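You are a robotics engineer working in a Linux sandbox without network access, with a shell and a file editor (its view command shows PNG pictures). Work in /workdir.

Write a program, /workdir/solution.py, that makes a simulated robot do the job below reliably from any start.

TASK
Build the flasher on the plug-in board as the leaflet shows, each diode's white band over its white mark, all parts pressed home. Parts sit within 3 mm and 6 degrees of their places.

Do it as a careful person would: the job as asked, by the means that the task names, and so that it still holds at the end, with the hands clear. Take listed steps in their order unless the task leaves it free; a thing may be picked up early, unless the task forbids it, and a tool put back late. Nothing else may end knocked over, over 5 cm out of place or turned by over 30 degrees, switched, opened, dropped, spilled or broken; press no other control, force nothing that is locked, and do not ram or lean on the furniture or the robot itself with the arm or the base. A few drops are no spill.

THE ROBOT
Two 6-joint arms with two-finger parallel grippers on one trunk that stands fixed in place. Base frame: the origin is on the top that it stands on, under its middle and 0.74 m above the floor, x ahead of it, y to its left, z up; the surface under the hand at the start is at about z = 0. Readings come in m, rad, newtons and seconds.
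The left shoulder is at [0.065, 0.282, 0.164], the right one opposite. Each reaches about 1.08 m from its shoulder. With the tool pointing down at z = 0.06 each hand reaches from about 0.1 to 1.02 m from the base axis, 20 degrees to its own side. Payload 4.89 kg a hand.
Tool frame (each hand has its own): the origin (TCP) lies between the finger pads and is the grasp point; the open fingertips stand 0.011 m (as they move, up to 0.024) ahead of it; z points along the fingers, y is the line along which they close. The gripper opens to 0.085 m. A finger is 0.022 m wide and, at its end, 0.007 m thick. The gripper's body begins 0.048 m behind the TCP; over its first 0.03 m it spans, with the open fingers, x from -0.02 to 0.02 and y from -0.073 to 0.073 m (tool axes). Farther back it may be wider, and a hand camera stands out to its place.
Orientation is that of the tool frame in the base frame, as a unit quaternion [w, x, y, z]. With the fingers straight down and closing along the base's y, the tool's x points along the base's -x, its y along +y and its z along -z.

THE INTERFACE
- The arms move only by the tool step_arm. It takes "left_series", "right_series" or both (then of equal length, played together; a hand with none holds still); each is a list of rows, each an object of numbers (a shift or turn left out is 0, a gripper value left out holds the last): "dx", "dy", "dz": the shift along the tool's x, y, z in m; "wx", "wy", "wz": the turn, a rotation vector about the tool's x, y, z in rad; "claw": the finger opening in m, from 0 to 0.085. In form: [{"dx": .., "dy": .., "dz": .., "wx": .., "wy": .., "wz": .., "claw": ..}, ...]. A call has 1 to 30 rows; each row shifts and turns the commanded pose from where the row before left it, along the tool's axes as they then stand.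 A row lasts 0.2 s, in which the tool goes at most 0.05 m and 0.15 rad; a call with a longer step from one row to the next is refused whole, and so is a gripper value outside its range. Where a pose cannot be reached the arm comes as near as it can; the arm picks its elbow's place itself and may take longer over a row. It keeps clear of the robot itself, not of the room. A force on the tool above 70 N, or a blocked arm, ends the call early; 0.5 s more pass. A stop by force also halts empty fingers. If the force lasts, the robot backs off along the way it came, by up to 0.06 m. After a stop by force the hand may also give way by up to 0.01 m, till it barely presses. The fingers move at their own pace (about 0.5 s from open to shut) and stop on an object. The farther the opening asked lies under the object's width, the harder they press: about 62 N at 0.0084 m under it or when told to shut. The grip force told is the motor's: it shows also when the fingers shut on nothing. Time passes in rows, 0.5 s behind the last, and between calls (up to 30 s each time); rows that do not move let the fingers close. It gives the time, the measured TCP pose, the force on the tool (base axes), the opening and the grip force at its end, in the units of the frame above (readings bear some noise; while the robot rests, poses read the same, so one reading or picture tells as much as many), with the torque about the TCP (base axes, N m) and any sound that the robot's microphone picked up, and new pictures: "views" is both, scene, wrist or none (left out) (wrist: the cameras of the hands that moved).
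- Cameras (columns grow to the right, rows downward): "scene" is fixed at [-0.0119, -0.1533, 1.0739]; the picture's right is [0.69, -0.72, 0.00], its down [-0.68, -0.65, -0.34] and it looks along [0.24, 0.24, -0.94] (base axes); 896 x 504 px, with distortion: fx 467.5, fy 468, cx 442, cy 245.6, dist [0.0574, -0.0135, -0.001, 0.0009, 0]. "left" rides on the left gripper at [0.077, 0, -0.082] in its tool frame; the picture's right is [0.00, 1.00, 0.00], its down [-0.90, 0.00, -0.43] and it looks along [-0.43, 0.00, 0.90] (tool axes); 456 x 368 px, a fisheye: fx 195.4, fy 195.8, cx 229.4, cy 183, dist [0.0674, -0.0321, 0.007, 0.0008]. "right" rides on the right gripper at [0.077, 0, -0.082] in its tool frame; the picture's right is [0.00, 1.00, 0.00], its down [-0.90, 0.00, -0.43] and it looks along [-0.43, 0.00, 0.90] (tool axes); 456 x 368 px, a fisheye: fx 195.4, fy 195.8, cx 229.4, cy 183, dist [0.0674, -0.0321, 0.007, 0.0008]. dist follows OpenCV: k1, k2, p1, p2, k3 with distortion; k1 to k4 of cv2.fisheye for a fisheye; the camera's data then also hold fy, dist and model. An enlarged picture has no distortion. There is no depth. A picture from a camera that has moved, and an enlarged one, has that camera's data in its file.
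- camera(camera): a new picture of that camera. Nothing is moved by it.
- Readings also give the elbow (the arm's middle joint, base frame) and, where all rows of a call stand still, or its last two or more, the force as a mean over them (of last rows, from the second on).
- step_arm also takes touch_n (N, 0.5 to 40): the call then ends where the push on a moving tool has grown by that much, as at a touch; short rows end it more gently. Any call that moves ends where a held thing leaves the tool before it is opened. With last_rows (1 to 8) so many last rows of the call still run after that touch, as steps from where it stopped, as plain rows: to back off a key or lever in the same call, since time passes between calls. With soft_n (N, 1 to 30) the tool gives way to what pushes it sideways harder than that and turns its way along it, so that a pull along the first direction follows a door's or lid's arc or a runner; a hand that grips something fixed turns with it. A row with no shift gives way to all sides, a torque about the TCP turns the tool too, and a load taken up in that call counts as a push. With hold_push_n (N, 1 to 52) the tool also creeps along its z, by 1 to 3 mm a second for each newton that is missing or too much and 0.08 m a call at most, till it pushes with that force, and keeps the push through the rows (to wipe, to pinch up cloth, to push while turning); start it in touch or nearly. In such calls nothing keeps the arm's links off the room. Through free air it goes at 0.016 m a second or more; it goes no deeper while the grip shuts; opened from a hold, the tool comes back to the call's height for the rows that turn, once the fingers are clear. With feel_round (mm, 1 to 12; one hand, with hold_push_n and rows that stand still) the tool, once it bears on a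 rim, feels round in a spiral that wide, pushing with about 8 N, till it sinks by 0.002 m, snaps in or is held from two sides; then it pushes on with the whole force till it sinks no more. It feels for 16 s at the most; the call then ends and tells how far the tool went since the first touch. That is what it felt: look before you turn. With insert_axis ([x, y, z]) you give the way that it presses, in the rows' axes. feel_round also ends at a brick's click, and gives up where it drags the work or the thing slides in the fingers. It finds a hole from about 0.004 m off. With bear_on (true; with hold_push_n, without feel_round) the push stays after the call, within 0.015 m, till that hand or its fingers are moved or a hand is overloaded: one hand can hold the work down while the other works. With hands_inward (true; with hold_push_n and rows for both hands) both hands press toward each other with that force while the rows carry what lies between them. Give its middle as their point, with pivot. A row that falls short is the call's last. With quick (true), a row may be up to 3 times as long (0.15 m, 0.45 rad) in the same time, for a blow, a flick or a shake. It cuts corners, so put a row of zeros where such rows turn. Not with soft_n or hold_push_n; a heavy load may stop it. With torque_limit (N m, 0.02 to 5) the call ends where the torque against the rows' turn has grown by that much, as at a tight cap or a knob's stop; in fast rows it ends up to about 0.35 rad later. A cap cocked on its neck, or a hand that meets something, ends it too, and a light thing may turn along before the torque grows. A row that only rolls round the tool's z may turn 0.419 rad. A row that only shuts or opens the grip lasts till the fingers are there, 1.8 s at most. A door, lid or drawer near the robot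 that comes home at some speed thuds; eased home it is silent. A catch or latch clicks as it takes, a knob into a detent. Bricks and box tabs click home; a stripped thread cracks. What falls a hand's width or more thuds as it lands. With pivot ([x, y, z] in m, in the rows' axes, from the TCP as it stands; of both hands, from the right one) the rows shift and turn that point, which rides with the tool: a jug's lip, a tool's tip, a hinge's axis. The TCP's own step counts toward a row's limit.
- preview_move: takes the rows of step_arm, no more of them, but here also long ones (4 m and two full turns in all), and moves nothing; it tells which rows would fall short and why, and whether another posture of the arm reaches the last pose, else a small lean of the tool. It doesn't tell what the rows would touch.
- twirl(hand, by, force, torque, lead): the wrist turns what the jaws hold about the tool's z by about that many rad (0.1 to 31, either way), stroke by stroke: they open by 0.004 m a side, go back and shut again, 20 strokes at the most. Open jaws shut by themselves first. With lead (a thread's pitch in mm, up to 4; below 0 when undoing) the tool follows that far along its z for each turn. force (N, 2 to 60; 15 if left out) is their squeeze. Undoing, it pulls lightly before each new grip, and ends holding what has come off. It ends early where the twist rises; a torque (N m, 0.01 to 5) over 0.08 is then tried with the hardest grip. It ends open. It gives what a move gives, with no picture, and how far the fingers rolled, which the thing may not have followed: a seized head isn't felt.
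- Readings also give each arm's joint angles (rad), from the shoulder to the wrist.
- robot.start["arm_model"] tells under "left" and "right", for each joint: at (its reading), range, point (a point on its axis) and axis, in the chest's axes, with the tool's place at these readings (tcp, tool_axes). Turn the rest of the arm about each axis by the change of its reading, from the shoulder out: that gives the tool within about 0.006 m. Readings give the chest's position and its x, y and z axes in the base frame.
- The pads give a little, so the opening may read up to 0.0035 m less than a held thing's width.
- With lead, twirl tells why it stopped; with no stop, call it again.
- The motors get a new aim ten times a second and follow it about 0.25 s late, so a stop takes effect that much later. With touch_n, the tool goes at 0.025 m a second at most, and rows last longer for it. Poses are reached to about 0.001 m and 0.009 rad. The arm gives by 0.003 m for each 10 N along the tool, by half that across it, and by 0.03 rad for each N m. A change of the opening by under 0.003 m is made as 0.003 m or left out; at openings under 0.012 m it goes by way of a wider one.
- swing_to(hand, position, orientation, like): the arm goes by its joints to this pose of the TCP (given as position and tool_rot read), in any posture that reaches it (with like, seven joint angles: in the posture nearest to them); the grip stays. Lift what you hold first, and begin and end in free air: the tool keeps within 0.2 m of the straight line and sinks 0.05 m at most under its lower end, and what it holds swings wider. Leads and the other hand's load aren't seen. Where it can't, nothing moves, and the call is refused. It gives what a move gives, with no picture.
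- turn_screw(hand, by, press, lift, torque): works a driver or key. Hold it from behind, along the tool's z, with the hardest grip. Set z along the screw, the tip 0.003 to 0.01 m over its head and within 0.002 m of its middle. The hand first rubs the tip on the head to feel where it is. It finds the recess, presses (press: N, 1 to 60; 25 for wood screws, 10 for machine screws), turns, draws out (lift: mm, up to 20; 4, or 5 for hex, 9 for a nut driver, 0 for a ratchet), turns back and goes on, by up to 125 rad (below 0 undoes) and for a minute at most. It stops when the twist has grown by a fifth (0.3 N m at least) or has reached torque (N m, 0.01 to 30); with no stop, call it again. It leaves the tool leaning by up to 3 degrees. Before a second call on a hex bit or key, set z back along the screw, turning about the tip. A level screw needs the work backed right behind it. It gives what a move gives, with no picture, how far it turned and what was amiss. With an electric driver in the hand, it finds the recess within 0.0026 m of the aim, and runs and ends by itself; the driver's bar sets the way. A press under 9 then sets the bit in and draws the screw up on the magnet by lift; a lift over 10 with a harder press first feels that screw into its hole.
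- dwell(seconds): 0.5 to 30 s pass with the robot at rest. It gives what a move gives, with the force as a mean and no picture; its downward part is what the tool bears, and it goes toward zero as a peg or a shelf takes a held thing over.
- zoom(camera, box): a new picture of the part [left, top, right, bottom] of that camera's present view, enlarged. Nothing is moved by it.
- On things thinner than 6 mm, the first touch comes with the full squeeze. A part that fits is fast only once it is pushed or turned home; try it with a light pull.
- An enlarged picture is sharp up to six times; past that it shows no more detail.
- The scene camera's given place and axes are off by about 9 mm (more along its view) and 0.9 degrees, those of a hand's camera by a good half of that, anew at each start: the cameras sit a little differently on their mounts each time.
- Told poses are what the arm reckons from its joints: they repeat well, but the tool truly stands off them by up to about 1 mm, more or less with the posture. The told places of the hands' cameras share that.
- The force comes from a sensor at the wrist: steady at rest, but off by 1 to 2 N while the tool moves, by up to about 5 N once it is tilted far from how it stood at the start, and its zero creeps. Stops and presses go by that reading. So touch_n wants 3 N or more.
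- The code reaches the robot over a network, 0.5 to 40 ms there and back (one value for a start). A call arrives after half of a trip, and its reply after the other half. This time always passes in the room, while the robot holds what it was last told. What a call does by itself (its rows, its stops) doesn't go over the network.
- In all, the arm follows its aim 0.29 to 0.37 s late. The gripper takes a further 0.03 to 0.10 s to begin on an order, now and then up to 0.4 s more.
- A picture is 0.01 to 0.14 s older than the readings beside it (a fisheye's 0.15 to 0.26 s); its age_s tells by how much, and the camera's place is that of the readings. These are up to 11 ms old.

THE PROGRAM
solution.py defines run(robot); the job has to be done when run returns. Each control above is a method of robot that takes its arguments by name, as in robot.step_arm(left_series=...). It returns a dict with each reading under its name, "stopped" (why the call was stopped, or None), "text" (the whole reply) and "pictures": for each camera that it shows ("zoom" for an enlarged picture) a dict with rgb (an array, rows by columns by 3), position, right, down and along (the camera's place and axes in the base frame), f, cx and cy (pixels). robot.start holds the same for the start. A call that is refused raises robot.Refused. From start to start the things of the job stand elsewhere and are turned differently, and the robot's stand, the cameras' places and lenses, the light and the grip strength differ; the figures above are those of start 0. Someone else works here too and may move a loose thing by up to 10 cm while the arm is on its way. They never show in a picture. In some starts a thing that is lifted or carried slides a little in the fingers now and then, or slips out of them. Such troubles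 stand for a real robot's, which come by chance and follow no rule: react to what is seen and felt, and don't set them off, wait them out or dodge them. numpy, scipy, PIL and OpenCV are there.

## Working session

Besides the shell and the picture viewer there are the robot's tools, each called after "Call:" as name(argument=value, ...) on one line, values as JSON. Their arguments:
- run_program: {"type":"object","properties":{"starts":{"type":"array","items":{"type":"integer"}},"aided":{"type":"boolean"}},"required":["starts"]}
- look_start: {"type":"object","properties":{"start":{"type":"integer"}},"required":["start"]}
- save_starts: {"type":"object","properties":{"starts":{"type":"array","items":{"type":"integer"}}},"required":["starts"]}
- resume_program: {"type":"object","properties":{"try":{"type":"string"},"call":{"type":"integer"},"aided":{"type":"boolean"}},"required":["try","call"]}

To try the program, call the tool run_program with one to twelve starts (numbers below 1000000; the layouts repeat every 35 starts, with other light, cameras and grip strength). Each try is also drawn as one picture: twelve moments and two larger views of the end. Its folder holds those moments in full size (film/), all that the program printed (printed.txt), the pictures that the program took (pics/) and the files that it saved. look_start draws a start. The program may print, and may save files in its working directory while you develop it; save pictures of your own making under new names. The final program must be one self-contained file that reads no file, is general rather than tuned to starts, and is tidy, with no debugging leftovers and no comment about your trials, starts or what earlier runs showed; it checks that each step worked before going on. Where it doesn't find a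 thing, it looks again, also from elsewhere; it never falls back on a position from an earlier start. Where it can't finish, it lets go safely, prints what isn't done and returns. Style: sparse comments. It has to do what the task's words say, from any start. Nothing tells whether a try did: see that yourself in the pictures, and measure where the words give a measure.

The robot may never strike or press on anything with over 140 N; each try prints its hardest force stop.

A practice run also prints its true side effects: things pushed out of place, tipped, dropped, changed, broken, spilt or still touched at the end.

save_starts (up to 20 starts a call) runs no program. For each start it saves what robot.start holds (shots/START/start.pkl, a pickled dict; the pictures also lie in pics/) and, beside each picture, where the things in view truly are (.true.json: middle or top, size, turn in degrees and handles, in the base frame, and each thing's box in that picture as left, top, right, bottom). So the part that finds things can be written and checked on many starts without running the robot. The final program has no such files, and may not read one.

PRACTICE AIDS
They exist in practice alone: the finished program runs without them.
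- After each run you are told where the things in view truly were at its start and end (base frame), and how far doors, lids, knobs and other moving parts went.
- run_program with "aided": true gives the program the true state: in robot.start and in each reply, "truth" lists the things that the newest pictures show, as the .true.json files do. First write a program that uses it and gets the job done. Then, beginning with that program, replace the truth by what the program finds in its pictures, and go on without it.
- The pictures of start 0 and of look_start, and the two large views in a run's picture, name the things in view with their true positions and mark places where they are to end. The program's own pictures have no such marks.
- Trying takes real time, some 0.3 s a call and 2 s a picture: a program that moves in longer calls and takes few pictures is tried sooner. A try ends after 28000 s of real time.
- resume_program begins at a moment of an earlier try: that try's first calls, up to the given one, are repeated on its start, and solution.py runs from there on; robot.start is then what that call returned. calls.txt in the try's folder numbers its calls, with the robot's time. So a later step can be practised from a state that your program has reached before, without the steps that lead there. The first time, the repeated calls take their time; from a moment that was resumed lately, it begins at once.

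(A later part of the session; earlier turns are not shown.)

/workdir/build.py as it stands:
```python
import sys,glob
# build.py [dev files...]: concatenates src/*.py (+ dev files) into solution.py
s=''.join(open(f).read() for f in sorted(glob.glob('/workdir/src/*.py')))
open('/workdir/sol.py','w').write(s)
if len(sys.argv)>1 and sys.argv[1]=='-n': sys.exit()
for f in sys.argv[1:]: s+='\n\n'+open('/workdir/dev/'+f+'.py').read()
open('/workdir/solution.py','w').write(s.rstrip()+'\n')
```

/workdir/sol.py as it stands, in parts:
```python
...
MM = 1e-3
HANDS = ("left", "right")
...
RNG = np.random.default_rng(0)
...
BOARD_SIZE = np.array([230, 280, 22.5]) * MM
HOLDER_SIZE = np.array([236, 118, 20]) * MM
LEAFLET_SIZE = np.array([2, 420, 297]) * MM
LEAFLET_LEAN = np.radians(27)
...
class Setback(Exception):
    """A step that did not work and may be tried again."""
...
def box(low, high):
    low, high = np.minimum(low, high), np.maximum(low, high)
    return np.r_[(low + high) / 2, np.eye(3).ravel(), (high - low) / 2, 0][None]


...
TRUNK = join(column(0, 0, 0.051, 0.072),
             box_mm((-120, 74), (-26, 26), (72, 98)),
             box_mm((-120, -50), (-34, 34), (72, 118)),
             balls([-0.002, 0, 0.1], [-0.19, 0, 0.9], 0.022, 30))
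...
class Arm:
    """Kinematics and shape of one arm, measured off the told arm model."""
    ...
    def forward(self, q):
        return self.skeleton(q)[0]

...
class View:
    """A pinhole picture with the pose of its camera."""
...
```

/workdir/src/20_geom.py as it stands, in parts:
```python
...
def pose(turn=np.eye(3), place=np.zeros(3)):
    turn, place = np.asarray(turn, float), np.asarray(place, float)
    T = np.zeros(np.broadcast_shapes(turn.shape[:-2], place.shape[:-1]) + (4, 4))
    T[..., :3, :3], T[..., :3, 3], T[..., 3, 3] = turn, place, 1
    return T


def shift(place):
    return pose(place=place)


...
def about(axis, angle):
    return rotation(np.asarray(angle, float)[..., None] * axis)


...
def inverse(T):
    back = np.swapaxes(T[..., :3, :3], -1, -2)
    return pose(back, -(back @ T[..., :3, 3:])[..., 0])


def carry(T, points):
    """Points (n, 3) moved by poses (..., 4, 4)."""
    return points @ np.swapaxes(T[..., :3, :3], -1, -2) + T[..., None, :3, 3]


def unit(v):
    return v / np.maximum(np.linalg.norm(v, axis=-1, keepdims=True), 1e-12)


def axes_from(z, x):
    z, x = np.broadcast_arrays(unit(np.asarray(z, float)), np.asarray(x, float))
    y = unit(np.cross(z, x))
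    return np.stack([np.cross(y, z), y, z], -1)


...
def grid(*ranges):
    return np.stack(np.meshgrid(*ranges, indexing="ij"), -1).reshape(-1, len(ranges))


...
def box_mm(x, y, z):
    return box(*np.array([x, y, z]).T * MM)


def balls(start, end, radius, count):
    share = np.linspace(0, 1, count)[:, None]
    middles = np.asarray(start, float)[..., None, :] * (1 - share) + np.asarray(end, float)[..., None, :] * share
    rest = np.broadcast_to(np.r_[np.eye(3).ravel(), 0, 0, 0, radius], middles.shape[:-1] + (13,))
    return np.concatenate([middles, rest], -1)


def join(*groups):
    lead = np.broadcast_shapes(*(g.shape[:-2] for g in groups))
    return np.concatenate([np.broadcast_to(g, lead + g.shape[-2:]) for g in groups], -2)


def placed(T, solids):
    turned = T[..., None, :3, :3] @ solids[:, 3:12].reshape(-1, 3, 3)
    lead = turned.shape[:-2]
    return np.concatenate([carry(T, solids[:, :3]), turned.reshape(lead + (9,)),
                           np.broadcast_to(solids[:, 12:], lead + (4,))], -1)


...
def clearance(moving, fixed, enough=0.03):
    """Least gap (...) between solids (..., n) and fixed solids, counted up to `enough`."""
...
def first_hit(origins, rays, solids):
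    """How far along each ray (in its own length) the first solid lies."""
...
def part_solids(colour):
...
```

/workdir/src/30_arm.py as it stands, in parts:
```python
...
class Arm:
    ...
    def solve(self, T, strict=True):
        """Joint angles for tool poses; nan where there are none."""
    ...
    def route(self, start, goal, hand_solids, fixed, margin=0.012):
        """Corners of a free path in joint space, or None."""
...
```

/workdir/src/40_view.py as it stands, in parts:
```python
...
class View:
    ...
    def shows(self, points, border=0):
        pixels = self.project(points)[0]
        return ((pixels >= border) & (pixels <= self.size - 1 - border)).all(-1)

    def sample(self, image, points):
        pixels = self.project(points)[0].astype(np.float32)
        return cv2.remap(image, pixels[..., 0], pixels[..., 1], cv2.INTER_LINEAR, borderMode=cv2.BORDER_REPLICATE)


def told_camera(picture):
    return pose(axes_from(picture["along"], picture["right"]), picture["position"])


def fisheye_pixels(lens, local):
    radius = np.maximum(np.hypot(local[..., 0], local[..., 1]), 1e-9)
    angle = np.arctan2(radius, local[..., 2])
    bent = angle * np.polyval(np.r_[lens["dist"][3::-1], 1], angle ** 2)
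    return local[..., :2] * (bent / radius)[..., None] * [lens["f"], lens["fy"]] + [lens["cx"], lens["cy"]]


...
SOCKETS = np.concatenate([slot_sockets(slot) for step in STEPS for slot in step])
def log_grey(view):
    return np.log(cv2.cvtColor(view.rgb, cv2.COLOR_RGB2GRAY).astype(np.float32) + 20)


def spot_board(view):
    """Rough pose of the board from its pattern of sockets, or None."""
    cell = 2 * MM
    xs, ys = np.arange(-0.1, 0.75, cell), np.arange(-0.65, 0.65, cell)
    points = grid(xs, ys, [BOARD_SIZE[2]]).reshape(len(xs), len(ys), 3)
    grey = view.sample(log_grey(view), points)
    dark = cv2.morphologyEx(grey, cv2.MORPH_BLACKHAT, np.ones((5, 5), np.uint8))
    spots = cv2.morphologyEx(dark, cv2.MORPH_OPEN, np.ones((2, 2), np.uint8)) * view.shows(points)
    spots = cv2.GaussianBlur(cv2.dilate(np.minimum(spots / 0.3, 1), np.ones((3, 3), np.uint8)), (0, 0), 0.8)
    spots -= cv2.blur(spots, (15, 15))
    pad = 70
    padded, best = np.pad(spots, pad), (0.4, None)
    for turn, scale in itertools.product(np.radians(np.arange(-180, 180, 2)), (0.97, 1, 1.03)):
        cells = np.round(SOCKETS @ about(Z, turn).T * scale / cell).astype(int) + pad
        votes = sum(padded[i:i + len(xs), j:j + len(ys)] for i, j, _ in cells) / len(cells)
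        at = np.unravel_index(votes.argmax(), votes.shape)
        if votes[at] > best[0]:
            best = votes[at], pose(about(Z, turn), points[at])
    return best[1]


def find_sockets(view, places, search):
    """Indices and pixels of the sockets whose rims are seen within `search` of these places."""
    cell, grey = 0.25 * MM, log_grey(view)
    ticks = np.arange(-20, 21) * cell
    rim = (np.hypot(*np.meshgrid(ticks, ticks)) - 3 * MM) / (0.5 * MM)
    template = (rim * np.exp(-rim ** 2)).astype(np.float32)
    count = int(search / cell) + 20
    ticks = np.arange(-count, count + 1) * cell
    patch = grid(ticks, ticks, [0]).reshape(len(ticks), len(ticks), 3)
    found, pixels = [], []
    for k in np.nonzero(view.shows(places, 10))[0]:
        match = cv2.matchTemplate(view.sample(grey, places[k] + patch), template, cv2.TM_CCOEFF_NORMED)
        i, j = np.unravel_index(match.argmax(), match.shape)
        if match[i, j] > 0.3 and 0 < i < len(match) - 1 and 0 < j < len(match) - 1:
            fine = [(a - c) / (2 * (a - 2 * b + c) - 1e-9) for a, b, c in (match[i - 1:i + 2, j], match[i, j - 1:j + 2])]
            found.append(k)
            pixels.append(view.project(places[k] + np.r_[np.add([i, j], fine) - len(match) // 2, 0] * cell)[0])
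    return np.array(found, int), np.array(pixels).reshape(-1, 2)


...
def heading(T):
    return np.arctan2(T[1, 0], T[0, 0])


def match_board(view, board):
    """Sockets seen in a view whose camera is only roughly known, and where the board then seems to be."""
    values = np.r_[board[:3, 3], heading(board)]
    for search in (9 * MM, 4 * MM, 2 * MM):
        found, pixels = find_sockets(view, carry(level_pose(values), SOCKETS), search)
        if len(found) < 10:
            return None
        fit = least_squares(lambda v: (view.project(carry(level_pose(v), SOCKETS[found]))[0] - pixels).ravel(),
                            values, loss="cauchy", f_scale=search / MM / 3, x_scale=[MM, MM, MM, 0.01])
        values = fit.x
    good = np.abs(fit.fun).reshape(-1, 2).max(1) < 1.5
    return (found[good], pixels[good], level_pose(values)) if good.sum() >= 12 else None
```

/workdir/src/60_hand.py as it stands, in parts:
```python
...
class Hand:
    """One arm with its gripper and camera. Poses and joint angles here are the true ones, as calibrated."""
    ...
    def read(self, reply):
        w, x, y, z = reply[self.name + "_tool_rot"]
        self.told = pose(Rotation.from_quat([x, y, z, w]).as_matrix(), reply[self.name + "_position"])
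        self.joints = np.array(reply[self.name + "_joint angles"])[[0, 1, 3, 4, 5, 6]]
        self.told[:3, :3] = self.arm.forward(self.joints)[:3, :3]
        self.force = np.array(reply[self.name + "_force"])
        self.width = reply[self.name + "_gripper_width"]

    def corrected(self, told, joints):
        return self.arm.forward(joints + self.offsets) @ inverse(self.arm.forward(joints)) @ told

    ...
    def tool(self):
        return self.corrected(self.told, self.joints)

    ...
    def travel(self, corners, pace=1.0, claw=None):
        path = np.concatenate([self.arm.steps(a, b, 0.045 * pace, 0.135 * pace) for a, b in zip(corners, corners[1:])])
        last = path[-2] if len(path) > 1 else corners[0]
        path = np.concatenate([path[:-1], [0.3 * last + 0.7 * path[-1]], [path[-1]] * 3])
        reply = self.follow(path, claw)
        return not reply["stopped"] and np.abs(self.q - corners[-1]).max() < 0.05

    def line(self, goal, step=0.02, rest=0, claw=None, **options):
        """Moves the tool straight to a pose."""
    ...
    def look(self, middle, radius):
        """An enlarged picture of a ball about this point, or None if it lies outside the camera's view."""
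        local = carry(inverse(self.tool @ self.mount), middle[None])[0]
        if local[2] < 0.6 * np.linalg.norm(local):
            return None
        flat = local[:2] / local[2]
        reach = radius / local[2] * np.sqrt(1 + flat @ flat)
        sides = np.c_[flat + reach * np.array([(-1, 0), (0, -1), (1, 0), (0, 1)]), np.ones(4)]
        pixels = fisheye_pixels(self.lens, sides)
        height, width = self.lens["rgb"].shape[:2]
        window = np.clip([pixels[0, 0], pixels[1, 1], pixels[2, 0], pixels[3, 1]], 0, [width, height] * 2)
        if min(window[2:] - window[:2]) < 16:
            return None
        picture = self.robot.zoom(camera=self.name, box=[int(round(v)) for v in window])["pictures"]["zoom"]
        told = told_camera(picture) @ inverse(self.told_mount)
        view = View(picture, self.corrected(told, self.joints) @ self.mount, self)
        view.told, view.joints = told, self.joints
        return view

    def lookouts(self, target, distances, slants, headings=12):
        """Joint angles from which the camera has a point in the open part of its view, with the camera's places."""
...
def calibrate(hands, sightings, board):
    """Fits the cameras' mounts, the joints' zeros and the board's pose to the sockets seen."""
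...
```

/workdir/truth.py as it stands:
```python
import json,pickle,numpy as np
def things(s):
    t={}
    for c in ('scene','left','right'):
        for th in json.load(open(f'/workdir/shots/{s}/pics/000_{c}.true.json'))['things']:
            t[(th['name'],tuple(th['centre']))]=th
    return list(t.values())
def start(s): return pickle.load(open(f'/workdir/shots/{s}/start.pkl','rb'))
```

View /workdir/v/a.png

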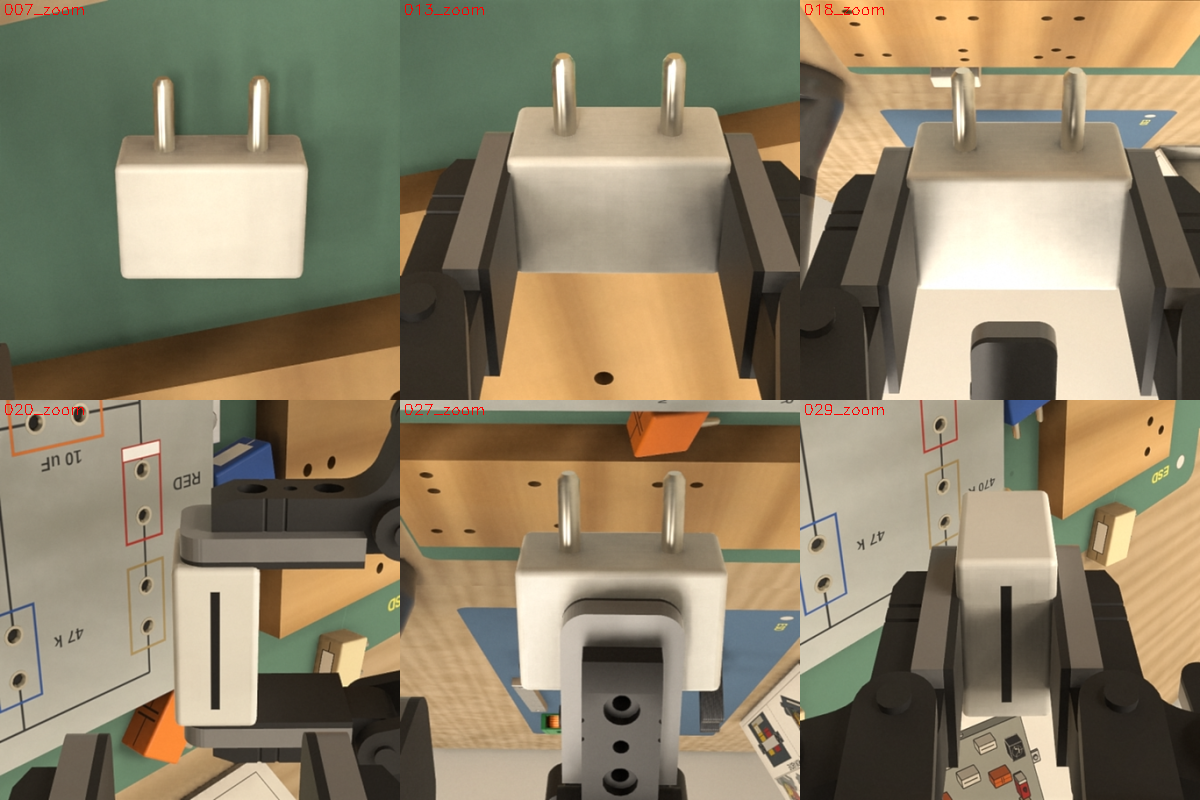

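```bash
cd /workdir && python3 build.py -n && python3 - <<'E'
from sol import *
from truth import *
import pickle
for s in (0,4):
    st=start(s)
    for h in HANDS:
        a=Arm(st,h); print(a.base.round(3),a.allowed.round(2).tolist(),a.offsets.round(3),a.wrist,a.tool)
a=Arm(start(0),'left')
print(a.forward(np.array([-1.2,-.25,1.6,1.35,np.pi/2,0])).round(2))
L=pickle.load(open('runs/008_start28/log.pkl','rb')); print(type(L),len(L)); 
for e in L[:6]: print({k:(v if isinstance(v,(str,float,int)) else type(v)) for k,v in e.items()} if isinstance(e,dict) else [type(x) for x in e])
E
sed -n 1,12p runs/010_start28/calls.txt | cut -c1-200
```

```text
[0.06  0.42  0.164] [[-2.91, 2.91], [-1.6, 1.89], [0.25, 2.8], [-1.09, 4.7], [0.3, 2.6], [-2.99, 2.99]] [-0.138 -0.007 -0.007 -0.134] 0.10002183094509921 0.24205037999999998
[ 0.06  -0.42   0.164] [[-2.91, 2.91], [-1.6, 1.89], [0.25, 2.8], [-1.09, 4.7], [0.3, 2.6], [-2.99, 2.99]] [0.138 0.007 0.007 0.134] 0.09998908001513969 0.24203116000000002
[0.06  0.42  0.164] [[-2.91, 2.91], [-1.6, 1.89], [0.25, 2.8], [-1.09, 4.7], [0.3, 2.6], [-2.99, 2.99]] [-0.138 -0.007 -0.007 -0.134] 0.09995997377953285 0.24200647999999994
[ 0.06  -0.42   0.164] [[-2.91, 2.91], [-1.6, 1.89], [0.25, 2.8], [-1.09, 4.7], [0.3, 2.6], [-2.99, 2.99]] [0.138 0.007 0.007 0.134] 0.10002167662776604 0.24206537000000006
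[[-0.36 -0.93  0.    0.32]
 [-0.93  0.36 -0.    0.72]
 [ 0.   -0.   -1.    0.42]
 [ 0.    0.    0.    1.  ]]
<class 'list'> 34
{'position': <class 'numpy.ndarray'>, 'right': <class 'numpy.ndarray'>, 'down': <class 'numpy.ndarray'>, 'along': <class 'numpy.ndarray'>, 'f': 195.4, 'cx': 229.4, 'cy': 183.0, 'fy': 195.8, 'dist': <class 'numpy.ndarray'>, 'model': 'fisheye', 'age_s': 0.191, 'rgb': <class 'numpy.ndarray'>, 'T': <class 'dict'>, 'cam': 'right', 'name': 'fish', 'box': <class 'NoneType'>, 'q': <class 'dict'>, 'truth': <class 'NoneType'>}
{'position': <class 'numpy.ndarray'>, 'right': <class 'numpy.ndarray'>, 'down': <class 'numpy.ndarray'>, 'along': <class 'numpy.ndarray'>, 'f': 468.9, 'cx': 232.0, 'cy': 227.8, 'age_s': 0.168, 'rgb': <class 'numpy.ndarray'>, 'T': <class 'dict'>, 'cam': 'right', 'name': 'board', 'box': <class 'list'>, 'q': <class 'dict'>, 'truth': <class 'NoneType'>}
{'position': <class 'numpy.ndarray'>, 'right': <class 'numpy.ndarray'>, 'down': <class 'numpy.ndarray'>, 'along': <class 'numpy.ndarray'>, 'f': 195.4, 'cx': 229.4, 'cy': 183.0, 'fy': 195.8, 'dist': <class 'numpy.ndarray'>, 'model': 'fisheye', 'age_s': 0.167, 'rgb': <class 'numpy.ndarray'>, 'T': <class 'dict'>, 'cam': 'right', 'name': 'fish', 'box': <class 'NoneType'>, 'q': <class 'dict'>, 'truth': <class 'NoneType'>}
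{'position': <class 'numpy.ndarray'>, 'right': <class 'numpy.ndarray'>, 'down': <class 'numpy.ndarray'>, 'along': <class 'numpy.ndarray'>, 'f': 468.9, 'cx': 232.0, 'cy': 227.8, 'age_s': 0.187, 'rgb': <class 'numpy.ndarray'>, 'T': <class 'dict'>, 'cam': 'right', 'name': 'board', 'box': <class 'list'>, 'q': <class 'dict'>, 'truth': <class 'NoneType'>}
{'position': <class 'numpy.ndarray'>, 'right': <class 'numpy.ndarray'>, 'down': <class 'numpy.ndarray'>, 'along': <class 'numpy.ndarray'>, 'f': 195.4, 'cx': 229.4, 'cy': 183.0, 'fy': 195.8, 'dist': <class 'numpy.ndarray'>, 'model': 'fisheye', 'age_s': 0.167, 'rgb': <class 'numpy.ndarray'>, 'T': <class 'dict'>, 'cam': 'right', 'name': 'fish', 'box': <class 'NoneType'>, 'q': <class 'dict'>, 'truth': <class 'NoneType'>}
{'position': <class 'numpy.ndarray'>, 'right': <class 'numpy.ndarray'>, 'down': <class 'numpy.ndarray'>, 'along': <class 'numpy.ndarray'>, 'f': 468.9, 'cx': 232.0, 'cy': 227.8, 'age_s': 0.163, 'rgb': <class 'numpy.ndarray'>, 'T': <class 'dict'>, 'cam': 'right', 'name': 'board', 'box': <class 'list'>, 'q': <class 'dict'>, 'truth': <class 'NoneType'>}
1 1.9 s step_arm
2 4.0 s step_arm
3 7.5 s step_arm
4 9.0 s step_arm
5 9.0 s camera
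6 9.0 s zoom
7 12.3 s step_arm
8 14.1 s step_arm
9 15.1 s step_arm
10 15.2 s camera
11 15.2 s zoom
12 17.7 s step_arm
```

```bash
cd /workdir && cat > src/70_bench.py <<'E'
# ---------------------------------------------------------------- the bench

TABLE = box([-0.15, -2, -0.1], [2, 2, 0])
BOARD_SHAPE = join(box(-BOARD_SIZE * [0.5, 0.5, 1], BOARD_SIZE * [0.5, 0.5, 0]),
                   box_mm((-11, 11), (-161, 161), (-22.5, -15)))
HOLDER_SHAPE = box(-HOLDER_SIZE / 2, HOLDER_SIZE / 2)
LEAFLET_PLATE = pose(about(Y, LEAFLET_LEAN)) @ shift(Z * LEAFLET_SIZE[2] / 2)
LEAFLET_SHAPE = join(placed(LEAFLET_PLATE, box(-LEAFLET_SIZE / 2, LEAFLET_SIZE / 2)),
                     box_mm((100, 200), (-120, 120), (0, 190)))
RESTS = np.array([[swing, -0.25, 1.6, 1.35, np.pi / 2, 0] for swing in (-0.7, -1.2, -1.8, -2.4)])


class Part:
    """A plug-in part: on the table it has a pose, in a hand also a grip (its pose in the tool's frame)."""

    def __init__(self, colour, place):
        self.colour, self.pose, self.shape = colour, place, part_solids(colour)
        self.grip, self.slot, self.views, self.tries = None, None, [], 0

    @property
    def middle(self):
        return self.pose[:3, 3]

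    def solids(self):
        return placed(self.pose, self.shape)


class Bench:
    """What is known of the things on the table, and moves that keep clear of them."""

    def __init__(self, robot):
        self.robot, self.hands = robot, [Hand(robot, name) for name in HANDS]
        self.board, self.leaflet, self.holders, self.parts = None, None, [], []

    def other(self, hand):
        return self.hands[1 - self.hands.index(hand)]

    def things(self, without=()):
        solids = [TRUNK] + [placed(T, HOLDER_SHAPE) for T in self.holders]
        solids += [placed(T, shape) for T, shape in ((self.board, BOARD_SHAPE), (self.leaflet, LEAFLET_SHAPE))
                   if T is not None]
        return join(*solids, *(part.solids() for part in self.parts if part.grip is None and part not in without))

    def bounds(self):
        """The table and the wall, and the places where unknown things may stand."""
        x, y = (0.25, 0) if self.board is None else self.board[:2, 3]
        solids = [TABLE, box([x + 0.43, -2, 0], [2, 2, 2])]
        if self.leaflet is None:
            solids += [box([x + 0.13, -2, 0], [2, 2, 0.28]), box([-0.15, -2, 0], [2, 2, 0.06])]
        for side in (-1, 1):
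            edge = y + side * 0.58
            solids += [box([back, edge, 0], [2, 2 * side, top]) for back, top in ((-0.15, 0.07), (0.29, 0.14), (0.38, 0.29))]
        return join(*solids)

    def obstacles(self, hand, without=(), arm=True):
        other = self.other(hand)
        return join(self.things(without), self.bounds(), other.solids() if arm else other.arm.foot)

    def go(self, hand, q, claw=None, pace=1.0):
        """Moves an arm to these joint angles through free air; the other arm makes way."""
        opening = hand.opening if claw is None else max(claw, hand.opening)
        for attempt in range(3):
            other, shape = self.other(hand), hand.shape(opening)
            if attempt and other.load is None:
                self.make_way(other, join(*hand.arm.solids(q, shape)), far=attempt == 2)
            if other.load is None and clearance(join(*hand.arm.solids(q, shape)), other.solids()) < 0.015:
                continue
            corners = hand.arm.route(hand.q, q, shape, self.obstacles(hand))
            if corners is not None and hand.travel(corners, pace, claw):
                return
        raise Setback(f"the {hand.name} arm found no way")

    def make_way(self, hand, solids, far=False):
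        """Rests an arm where it is clear of these solids."""
        room = np.array([clearance(hand.solids(q)[len(hand.arm.foot):], solids, 0.06) for q in RESTS])
        for k in np.argsort(-room.round(2) - np.arange(len(RESTS)) * (1e-4 if far else -1e-4), kind="stable"):
            if np.abs(hand.q - RESTS[k]).max() < 0.05:
                return
            corners = hand.arm.route(hand.q, RESTS[k], hand.shape(), self.obstacles(hand))
            if corners is not None and hand.travel(corners):
                return

    def sight(self, hand, q, points, blockers):
        """Which of these points the hand's camera would see from these joint angles."""
        camera = hand.arm.forward(q) @ hand.mount
        pixels = fisheye_pixels(hand.lens, carry(inverse(camera), points))
        seen = ((pixels > 25) & (pixels < np.array(hand.lens["rgb"].shape[1::-1]) - 25)).all(-1)
        if seen.any():
            seen[seen] = first_hit(camera[:3, 3], points[seen] - camera[:3, 3], join(hand.solids(q), blockers)) > 1
        return seen

    def look(self, hand, middle, radius):
        view = hand.look(middle, radius)
        if view is not None:
            view.robot = join(*(hand.solids() for hand in self.hands))
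        return view


E
cat > src/75_survey.py <<'E'
# ---------------------------------------------------------------- looking round

def rise(bench):
    """Lifts both hands clear of whatever may stand on the table."""
    for hand in bench.hands:
        hand.line(shift(Z * max(0.36 - hand.tool[2, 3], 0.001)) @ hand.tool, step=0.04)


def nearest_lookout(bench, hand, target, distances, slants, taken=()):
    """Goes to a near, free place that shows the target and lies apart from the places taken."""
    q, eyes = hand.lookouts(target, distances, slants)
    cost = np.abs(q - hand.q).max(1) + 0.1 * np.abs(q - hand.q).sum(1)
    for eye in taken:
        cost += 6 * np.maximum(0.75 - np.linalg.norm(unit(eyes - target) - unit(eye - target), axis=1), 0)
    order = np.argsort(cost)
    fixed, blockers = bench.obstacles(hand, arm=False), join(TRUNK, bench.other(hand).arm.foot)
    for batch in np.array_split(order, max(len(order) // 60, 1)):
        for k in batch[hand.arm.room(q[batch], hand.shape(), fixed) > 0.02]:
            if bench.sight(hand, q[k], target[None], blockers)[0]:
                return bench.go(hand, q[k])
    raise Setback("there is no place to look from")


def find_board(bench):
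    for hand, y in zip(bench.hands * 3, (0.12, -0.1, 0.35, 0.12, -0.1, -0.3)):
        target = np.array([0.27, y, BOARD_SIZE[2]])
        bench.make_way(bench.other(hand), balls(target, target + 0.5 * Z, 0.2, 4))
        nearest_lookout(bench, hand, target, [0.45, 0.5], [0, 12])
        for step in (0, 0.15, -0.15):
            view = bench.look(hand, target + step * Y, 0.26)
            board = view and spot_board(view)
            if board is not None:
                view = bench.look(hand, board[:3, 3], 0.16)
                match = view and match_board(view, board)
                if match:
                    bench.board = match[2]
                    return
    raise Setback("the board is not in sight")


def stations(bench, hand):
    """Joint angles from which a hand's camera looks down on the table."""
    x, y = bench.board[:2, 3]
    ex, ey, ez, turn, lean = grid(x + np.arange(-0.3, 0.25, 0.1), y + np.arange(-0.4, 0.45, 0.1), [0.3, 0.38, 0.46],
                                  np.arange(8) * np.pi / 4, np.radians([-5, -22])).T
    turns = axes_from(-Z, np.c_[np.cos(turn), np.sin(turn), 0 * turn]) @ about(X, lean)
    q = hand.arm.solve(pose(turns, np.c_[ex, ey, ez]) @ inverse(hand.mount))
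    q = q[np.isfinite(q[:, 0])]
    q = q[RNG.permutation(len(q))[:500]]
    return q[hand.arm.room(q, hand.shape(), bench.obstacles(hand, arm=False)) > 0.025]


def survey(bench):
    """Pictures of the whole work area, each spot from several sides. Calibrates the cameras on the way."""
    tiles = carry(bench.board, grid([-0.27, -0.09, 0.07, 0.23], np.arange(-2, 3) * 0.185, [0.01 - BOARD_SIZE[2]]))
    spots = (tiles[:, None] + grid([-0.055, 0, 0.055], [-0.06, 0, 0.06], [0])).reshape(-1, 3)
    tile_of = np.repeat(np.arange(len(tiles)), 9)
    eyes_on, views, sightings = [[] for _ in spots], [], []

    def sight_board(hand):
        view = bench.look(hand, bench.board[:3, 3], 0.15)
        match = view and match_board(view, bench.board)
        if match:
            sightings.append((view, *match[:2]))

    def worth(eye, seen):
        slant = np.hypot(*(eye - spots)[:, :2].T) / eye[2]
        fresh = [min([1] + [np.linalg.norm(eye - old) / 0.2 for old in olds]) * 0.55 ** len(olds) for olds in eyes_on]
        return seen * (slant < 1.05) * np.array(fresh) * (spots[:, 0] > -0.12)

    for hand in sorted(bench.hands, key=lambda hand: np.linalg.norm(hand.tool[:3, 3] - bench.board[:3, 3])):
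        other = bench.other(hand)
        bench.make_way(other, balls(bench.board[:3, 3], bench.board[:3, 3] + 0.5 * Z, 0.3, 3))
        taken = []
        for distance, slant in ((0.2, 25), (0.24, 35)):
            nearest_lookout(bench, hand, bench.board[:3, 3], [distance, distance + 0.05], [slant, slant - 12], taken)
            taken.append((hand.tool @ hand.mount)[:3, 3])
            sight_board(hand)
        options = stations(bench, hand)
        eyes = (hand.arm.forward(options) @ hand.mount)[:, :3, 3]
        blockers = join(TRUNK, other.solids())
        own = hand.arm.side * (spots[:, 1] - np.clip(bench.board[1, 3], -0.1, 0.1)) > -0.08
        seen = [bench.sight(hand, q, spots, blockers) for q in options]
        for _ in range(7):
            gains = np.array([(worth(eye, sees) * np.where(own, 1, 0.3)).sum() for eye, sees in zip(eyes, seen)])
            best = np.argmax(gains / (1 + 0.1 * np.abs(options - hand.q).max(1)))
            if gains[best] < 6:
                break
            bench.go(hand, options[best])
            sight_board(hand)
            gain = worth(eyes[best], bench.sight(hand, hand.q, spots, join(TRUNK, other.solids())))
            for tile in np.nonzero(np.bincount(tile_of, gain) > 0.6)[0]:
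                view = bench.look(hand, tiles[tile], 0.125)
                if view is not None:
                    views.append(view)
                    view.tile = tiles[tile]
                    for k in np.nonzero((tile_of == tile) & (gain > 0))[0]:
                        eyes_on[k].append(eyes[best])
    bench.board, miss = calibrate(bench.hands, sightings, bench.board)
    for view in views:
        view.camera = view.hand.corrected(view.told, view.joints) @ view.hand.mount
    print("survey", len(views), len(sightings), round(miss, 2), np.bincount([len(e) for e in eyes_on]))
    return views


E
cat > dev/survey.py <<'E'
import pickle, time
def dump_view(v):
    d = {k: x for k, x in v.__dict__.items() if k in ("camera", "f", "centre", "robot", "tile", "told", "joints")}
    d["png"] = cv2.imencode(".png", v.rgb)[1]; d["hand"] = v.hand.name
    return d
def run(robot):
    t = time.time()
    bench = Bench(robot)
    rise(bench)
    find_board(bench)
    views = survey(bench)
    pickle.dump(dict(views=[dump_view(v) for v in views], board=bench.board,
                     hands={h.name: (h.mount, h.offsets) for h in bench.hands}), open("survey.pkl", "wb"))
    print("cpu", round(time.process_time()), "wall", round(time.time() - t))
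E
python3 build.py survey && python3 -c "import solution"
```

```text
(no output)
```

Call:
run_program(starts=[24])

```text
start 24: the program ran to its end; ended at 85 s after 142 calls; force stops 0; side effects: none; picture: runs/011_start24/film.png
truly, at the start (base frame, m): white link plug middle [0.281, 0.203, 0.009], turned 84.0 degrees; beige resistor middle [0.541, 0.292, 0.009], turned -79.0 degrees; red diode middle [0.24, 0.394, 0.009], turned 53.0 degrees; orange capacitor middle [0.196, 0.133, 0.009], turned 0.0 degrees; blue resistor middle [0.499, 0.026, 0.009], turned 122.0 degrees; white link plug middle [0.239, 0.204, 0.009], turned 89.0 degrees; black transistor middle [0.35, 0.199, 0.016], turned -2.0 degrees; orange capacitor middle [0.094, -0.083, 0.009], turned 176.0 degrees; blue resistor middle [0.502, -0.088, 0.009], turned -90.0 degrees; green diode middle [0.384, -0.126, 0.009], turned -94.0 degrees; white link plug middle [0.185, -0.214, 0.009], turned -128.0 degrees; beige resistor middle [0.469, -0.359, 0.009], turned -76.0 degrees; black transistor middle [0.496, -0.169, 0.015], turned 48.0 degrees; flasher leaflet middle [0.652, 0.01, 0.133], turned -94.0 degrees; parts holder middle [0.33, 0.29, 0.01], turned -90.0 degrees; parts holder middle [0.33, -0.21, 0.01], turned -90.0 degrees
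truly, at the end (base frame, m): white link plug middle [0.281, 0.203, 0.009], turned 84.0 degrees; beige resistor middle [0.541, 0.292, 0.009], turned -79.0 degrees; red diode middle [0.24, 0.394, 0.009], turned 53.0 degrees; orange capacitor middle [0.196, 0.133, 0.009], turned 0.0 degrees; blue resistor middle [0.499, 0.026, 0.009], turned 122.0 degrees; white link plug middle [0.239, 0.204, 0.009], turned 89.0 degrees; black transistor middle [0.35, 0.199, 0.016], turned -2.0 degrees; orange capacitor middle [0.094, -0.083, 0.009], turned 176.0 degrees; blue resistor middle [0.502, -0.088, 0.009], turned -90.0 degrees; green diode middle [0.384, -0.126, 0.009], turned -94.0 degrees; white link plug middle [0.185, -0.214, 0.009], turned -128.0 degrees; beige resistor middle [0.469, -0.359, 0.009], turned -76.0 degrees; black transistor middle [0.496, -0.169, 0.015], turned 48.0 degrees; parts holder middle [0.33, -0.21, 0.01], turned -90.0 degrees
survey 106 5 0.07 [12  0  4 12 31 95 26]
cpu 10 wall 77
```

```bash
cd /workdir && cat > dv.py <<'E'
"""dev helpers"""
import pickle,glob,numpy as np,cv2
import sol
from sol import *
def mkview(d):
    v=View.__new__(View); v.__dict__.update({k:x for k,x in d.items() if k!='png'})
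    v.rgb=cv2.imdecode(d['png'],1); v.size=np.array(v.rgb.shape[1::-1]); return v
def load_survey(path):
    S=pickle.load(open(path,'rb')); S['views']=[mkview(d) for d in S['views']]; return S
def montage(ims,out,cols,size,labels=None):
    res=[]
    for i,im in enumerate(ims):
        k=size/max(im.shape[:2]); im=cv2.resize(np.ascontiguousarray(im),None,fx=k,fy=k,interpolation=cv2.INTER_AREA if k<1 else cv2.INTER_CUBIC)
        if im.ndim==2: im=np.dstack([im]*3)
        if labels: cv2.putText(im,str(labels[i]),(3,12),0,0.42,(255,0,255),1)
        res.append(im)
    H=max(i.shape[0] for i in res); W=max(i.shape[1] for i in res); rows=(len(res)+cols-1)//cols
    M=np.zeros((rows*H,cols*W,3),np.uint8)
    for i,im in enumerate(res): M[i//cols*H:i//cols*H+im.shape[0],i%cols*W:i%cols*W+im.shape[1]]=im
    cv2.imwrite(out,M[...,::-1])
E
python3 - <<'E'
from dv import *
S=load_survey('runs/011_start24/survey.pkl'); V=S['views']
print(S['board'][:3,3], {h:(np.round(o*1e3,1)) for h,(m,o) in S['hands'].items()})
print(np.unique(np.array([v.eye for v in V]).round(2),axis=0).tolist())
V=sorted(V,key=lambda v:tuple(v.tile[:2].round(2)))
montage([v.rgb for v in V[20:80]],'v/a.png',10,150,[f"{v.tile[0]:.2f},{v.tile[1]:.2f}" for v in V[20:80]])
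print(set(tuple(v.size) for v in V))
E
cat runs/011_start24/calls.txt | grep -v zoom | head -40 | tr '\n' ';'
```

```text
[0.3292663  0.03995027 0.02271848] {'left': array([ 0. , -1.1,  3.3,  1.7,  0.2, -0. ]), 'right': array([0., 0., 0., 0., 0., 0.])}
[[0.13, 0.14, 0.46], [0.22, -0.06, 0.46], [0.22, 0.34, 0.46], [0.23, -0.26, 0.46], [0.23, -0.06, 0.46], [0.32, 0.14, 0.46], [0.42, 0.34, 0.46], [0.43, -0.26, 0.46], [0.43, -0.06, 0.46], [0.53, 0.14, 0.46]]
{(np.int64(456), np.int64(456))}
1 1.3 s step_arm;2 2.5 s step_arm;3 6.2 s step_arm;4 8.5 s step_arm;7 14.0 s step_arm;8 16.4 s step_arm;10 20.0 s step_arm;12 25.4 s step_arm;33 28.3 s step_arm;51 31.8 s step_arm;71 36.1 s step_arm;85 42.7 s step_arm;103 46.5 s step_arm;115 50.8 s step_arm;120 57.5 s step_arm;121 58.8 s step_arm;122 65.7 s step_arm;123 70.0 s step_arm;125 73.7 s step_arm;127 79.8 s step_arm;136 85.3 s step_arm;
```

View /workdir/v/a.png

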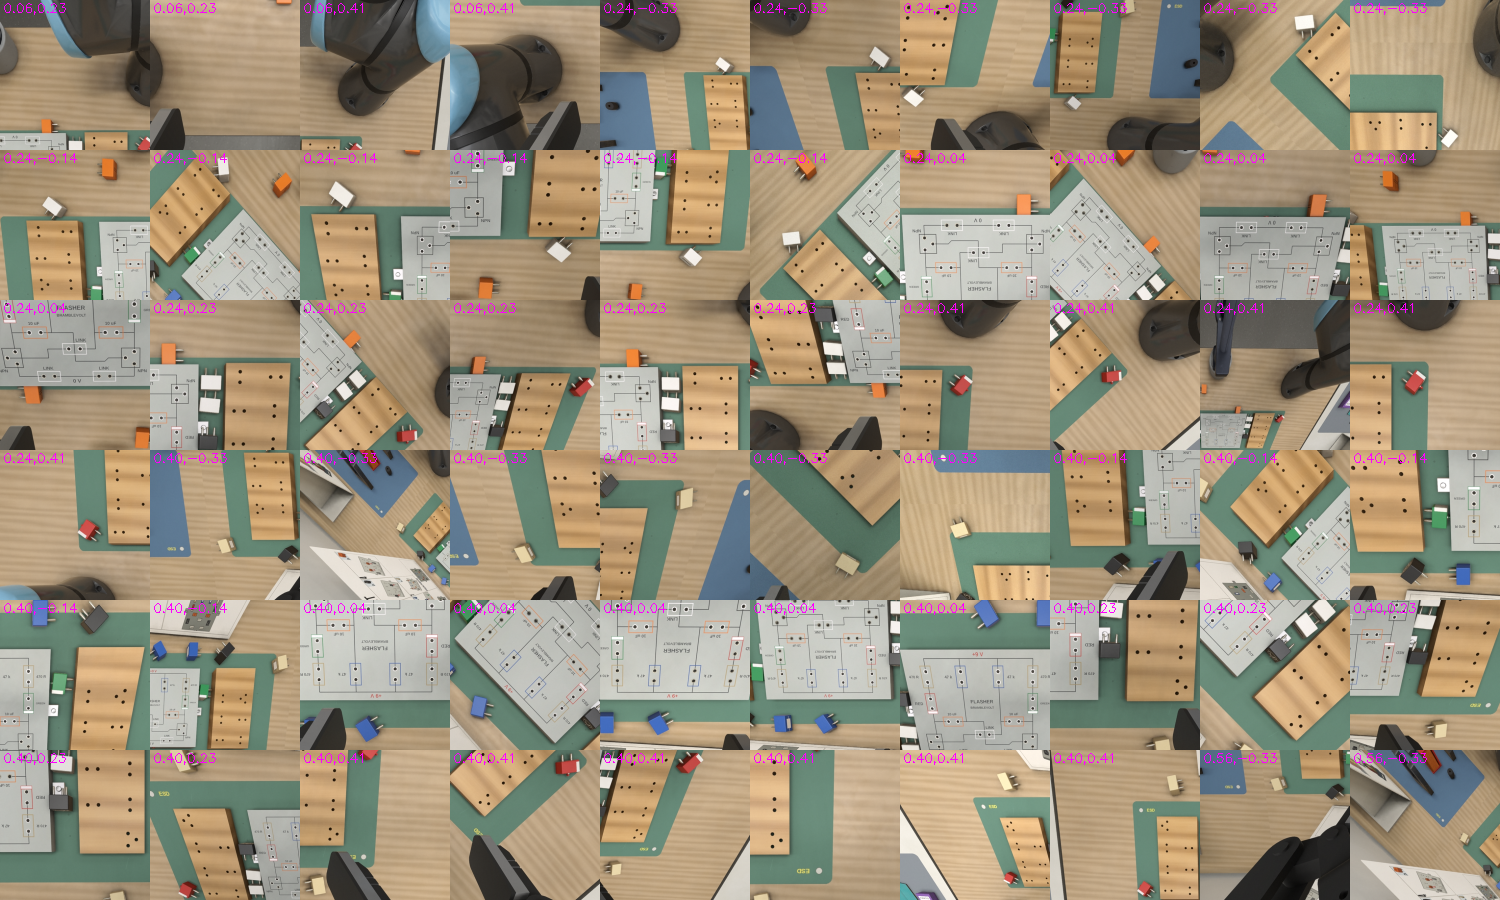

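```bash
cd /workdir && python3 - <<'E'
import re
s=open('src/40_view.py').read()
a=s.index('def spot_board'); b=s.index('def find_sockets')
s=s[:a]+'''def spot_board(view, guess, reach, swing):
    """Rough pose of the board from its pattern of sockets, within `reach` and `swing` of a guess, or None."""
    cell, pad = 2 * MM, 70
    ticks = np.arange(-int(reach / cell) - pad, int(reach / cell) + pad + 1) * cell
    points = carry(guess, grid(ticks, ticks, [0])).reshape(len(ticks), len(ticks), 3)
    dark = cv2.morphologyEx(view.sample(log_grey(view), points), cv2.MORPH_BLACKHAT, np.ones((5, 5), np.uint8))
    spots = cv2.morphologyEx(dark, cv2.MORPH_OPEN, np.ones((2, 2), np.uint8)) * view.shows(points)
    spots = cv2.GaussianBlur(cv2.dilate(np.minimum(spots / 0.3, 1), np.ones((3, 3), np.uint8)), (0, 0), 0.8)
    spots -= cv2.blur(spots, (15, 15))
    size, best = len(ticks) - 2 * pad, (0.3, None)
    height = view.eye[2] - guess[2, 3]
    for turn, lower in itertools.product(np.arange(-swing, swing, 0.025), np.arange(-3, 4) * 0.005):
        scale = height / (height + lower)
        cells = np.round(SOCKETS @ about(Z, turn).T * scale / cell).astype(int) + pad
        votes = sum(spots[i:i + size, j:j + size] for i, j, _ in cells) / len(cells)
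        i, j = np.unravel_index(votes.argmax(), votes.shape)
        if votes[i, j] > best[0]:
            place = view.eye + (points[i + pad, j + pad] - view.eye) / scale
            best = votes[i, j], pose(guess[:3, :3] @ about(Z, turn), place)
    return best[1]


'''+s[b:]
s=s.replace('''    values = np.r_[board[:3, 3], heading(board)]
    for search in (9 * MM, 4 * MM, 2 * MM):''','''    board = spot_board(view, board, 0.03, 0.075)
    if board is None:
        return None
    values = np.r_[board[:3, 3], heading(board)]
    for search in (5 * MM, 2 * MM):''')
open('src/40_view.py','w').write(s)
s=open('src/75_survey.py').read()
s=s.replace("board = view and spot_board(view)","board = view and spot_board(view, shift(target + step * Y), 0.2, 0.6)")
s=s.replace('''            sight_board(hand)
        options''','''            sight_board(hand)
        bench.board = calibrate(bench.hands, sightings, bench.board)[0]
        options''')
s=s.replace('print("survey", len(views), len(sightings),','print("survey", len(views), [(v.hand.name[0], len(f)) for v, f, _ in sightings],')
open('src/75_survey.py','w').write(s)
s=open('src/60_hand.py').read()
s=s.replace("if local[2] < 0.6 * np.linalg.norm(local):","if local[2] < 0.64 * np.linalg.norm(local):")
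open('src/60_hand.py','w').write(s)
E
python3 build.py survey; python3 - <<'E'
from dv import *
import json,time
S=load_survey('runs/011_start24/survey.pkl')
for f in sorted(glob.glob('runs/011_start24/pics/*zoom.json')):
    n=int(f.split('/')[-1][:3])
    if n not in (5,6,9,11,13,34,52,72,86,104,124,126,128,137): continue
    p=json.load(open(f)); p['rgb']=cv2.imread(f[:-4]+'png')[...,::-1].copy()
    v=View(p,told_camera(p),None); t=time.time()
    if n==5: print(spot_board(v,shift([.27,.12,.0225]),.2,.6))
    m=match_board(v,S['board']); print(n,v.eye.round(2),m and (len(m[0]),m[2][:3,3].round(4)),round(time.time()-t,2))
E
```

```text
6 [0.32 0.2  0.46] None 0.03
11 [0.3  0.09 0.27] (24, array([0.3297, 0.0418, 0.025 ])) 0.05
34 [0.33 0.14 0.46] None 0.01
52 [0.53 0.14 0.46] None 0.01
72 [ 0.23 -0.06  0.46] None 0.01
86 [0.43 0.34 0.46] None 0.01
104 [ 0.43 -0.06  0.46] None 0.01
124 [0.23 0.34 0.46] None 0.01
126 [0.23 0.34 0.46] None 0.01
```

```bash
cd /workdir && ls runs/011_start24/pics | grep png | tr '\n' ' ' | cut -c1-600; python3 - <<'E'
from dv import *
import json,time
S=load_survey('runs/011_start24/survey.pkl')
ims=[]
for n in (6,7,11):
  for f in glob.glob(f'runs/011_start24/pics/{n:03d}*zoom.json'):
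    p=json.load(open(f)); p['rgb']=cv2.imread(f[:-4]+'png')[...,::-1].copy()
    v=View(p,told_camera(p),None); print(n,v.f)
    cell=2*MM; ticks=np.arange(-85,86)*cell
    points = carry(S['board'], grid(ticks, ticks, [0])).reshape(len(ticks), len(ticks), 3)
    dark = cv2.morphologyEx(v.sample(log_grey(v), points), cv2.MORPH_BLACKHAT, np.ones((5, 5), np.uint8))
    spots = cv2.morphologyEx(dark, cv2.MORPH_OPEN, np.ones((2, 2), np.uint8))
    ims+=[v.rgb,(np.clip(spots/.6,0,1)*255).astype(np.uint8)]
montage(ims,'v/a.png',4,380)
E
```

```text
000_left.png 000_right.png 000_scene.png 006_zoom.png 007_zoom.png 011_zoom.png 014_zoom.png 017_zoom.png 018_zoom.png 019_zoom.png 020_zoom.png 021_zoom.png 022_zoom.png 023_zoom.png 024_zoom.png 025_zoom.png 026_zoom.png 027_zoom.png 028_zoom.png 029_zoom.png 030_zoom.png 031_zoom.png 032_zoom.png 033_zoom.png 034_zoom.png 035_zoom.png 036_zoom.png 038_zoom.png 039_zoom.png 040_zoom.png 041_zoom.png 042_zoom.png 043_zoom.png 044_zoom.png 045_zoom.png 046_zoom.png 047_zoom.png 048_zoom.png 049_zoom.png 050_zoom.png 051_zoom.png 052_zoom.png 053_zoom.png 054_zoom.png 057_zoom.png 058_zoom.png 
6 265.6
7 557.0
11 342.0
```

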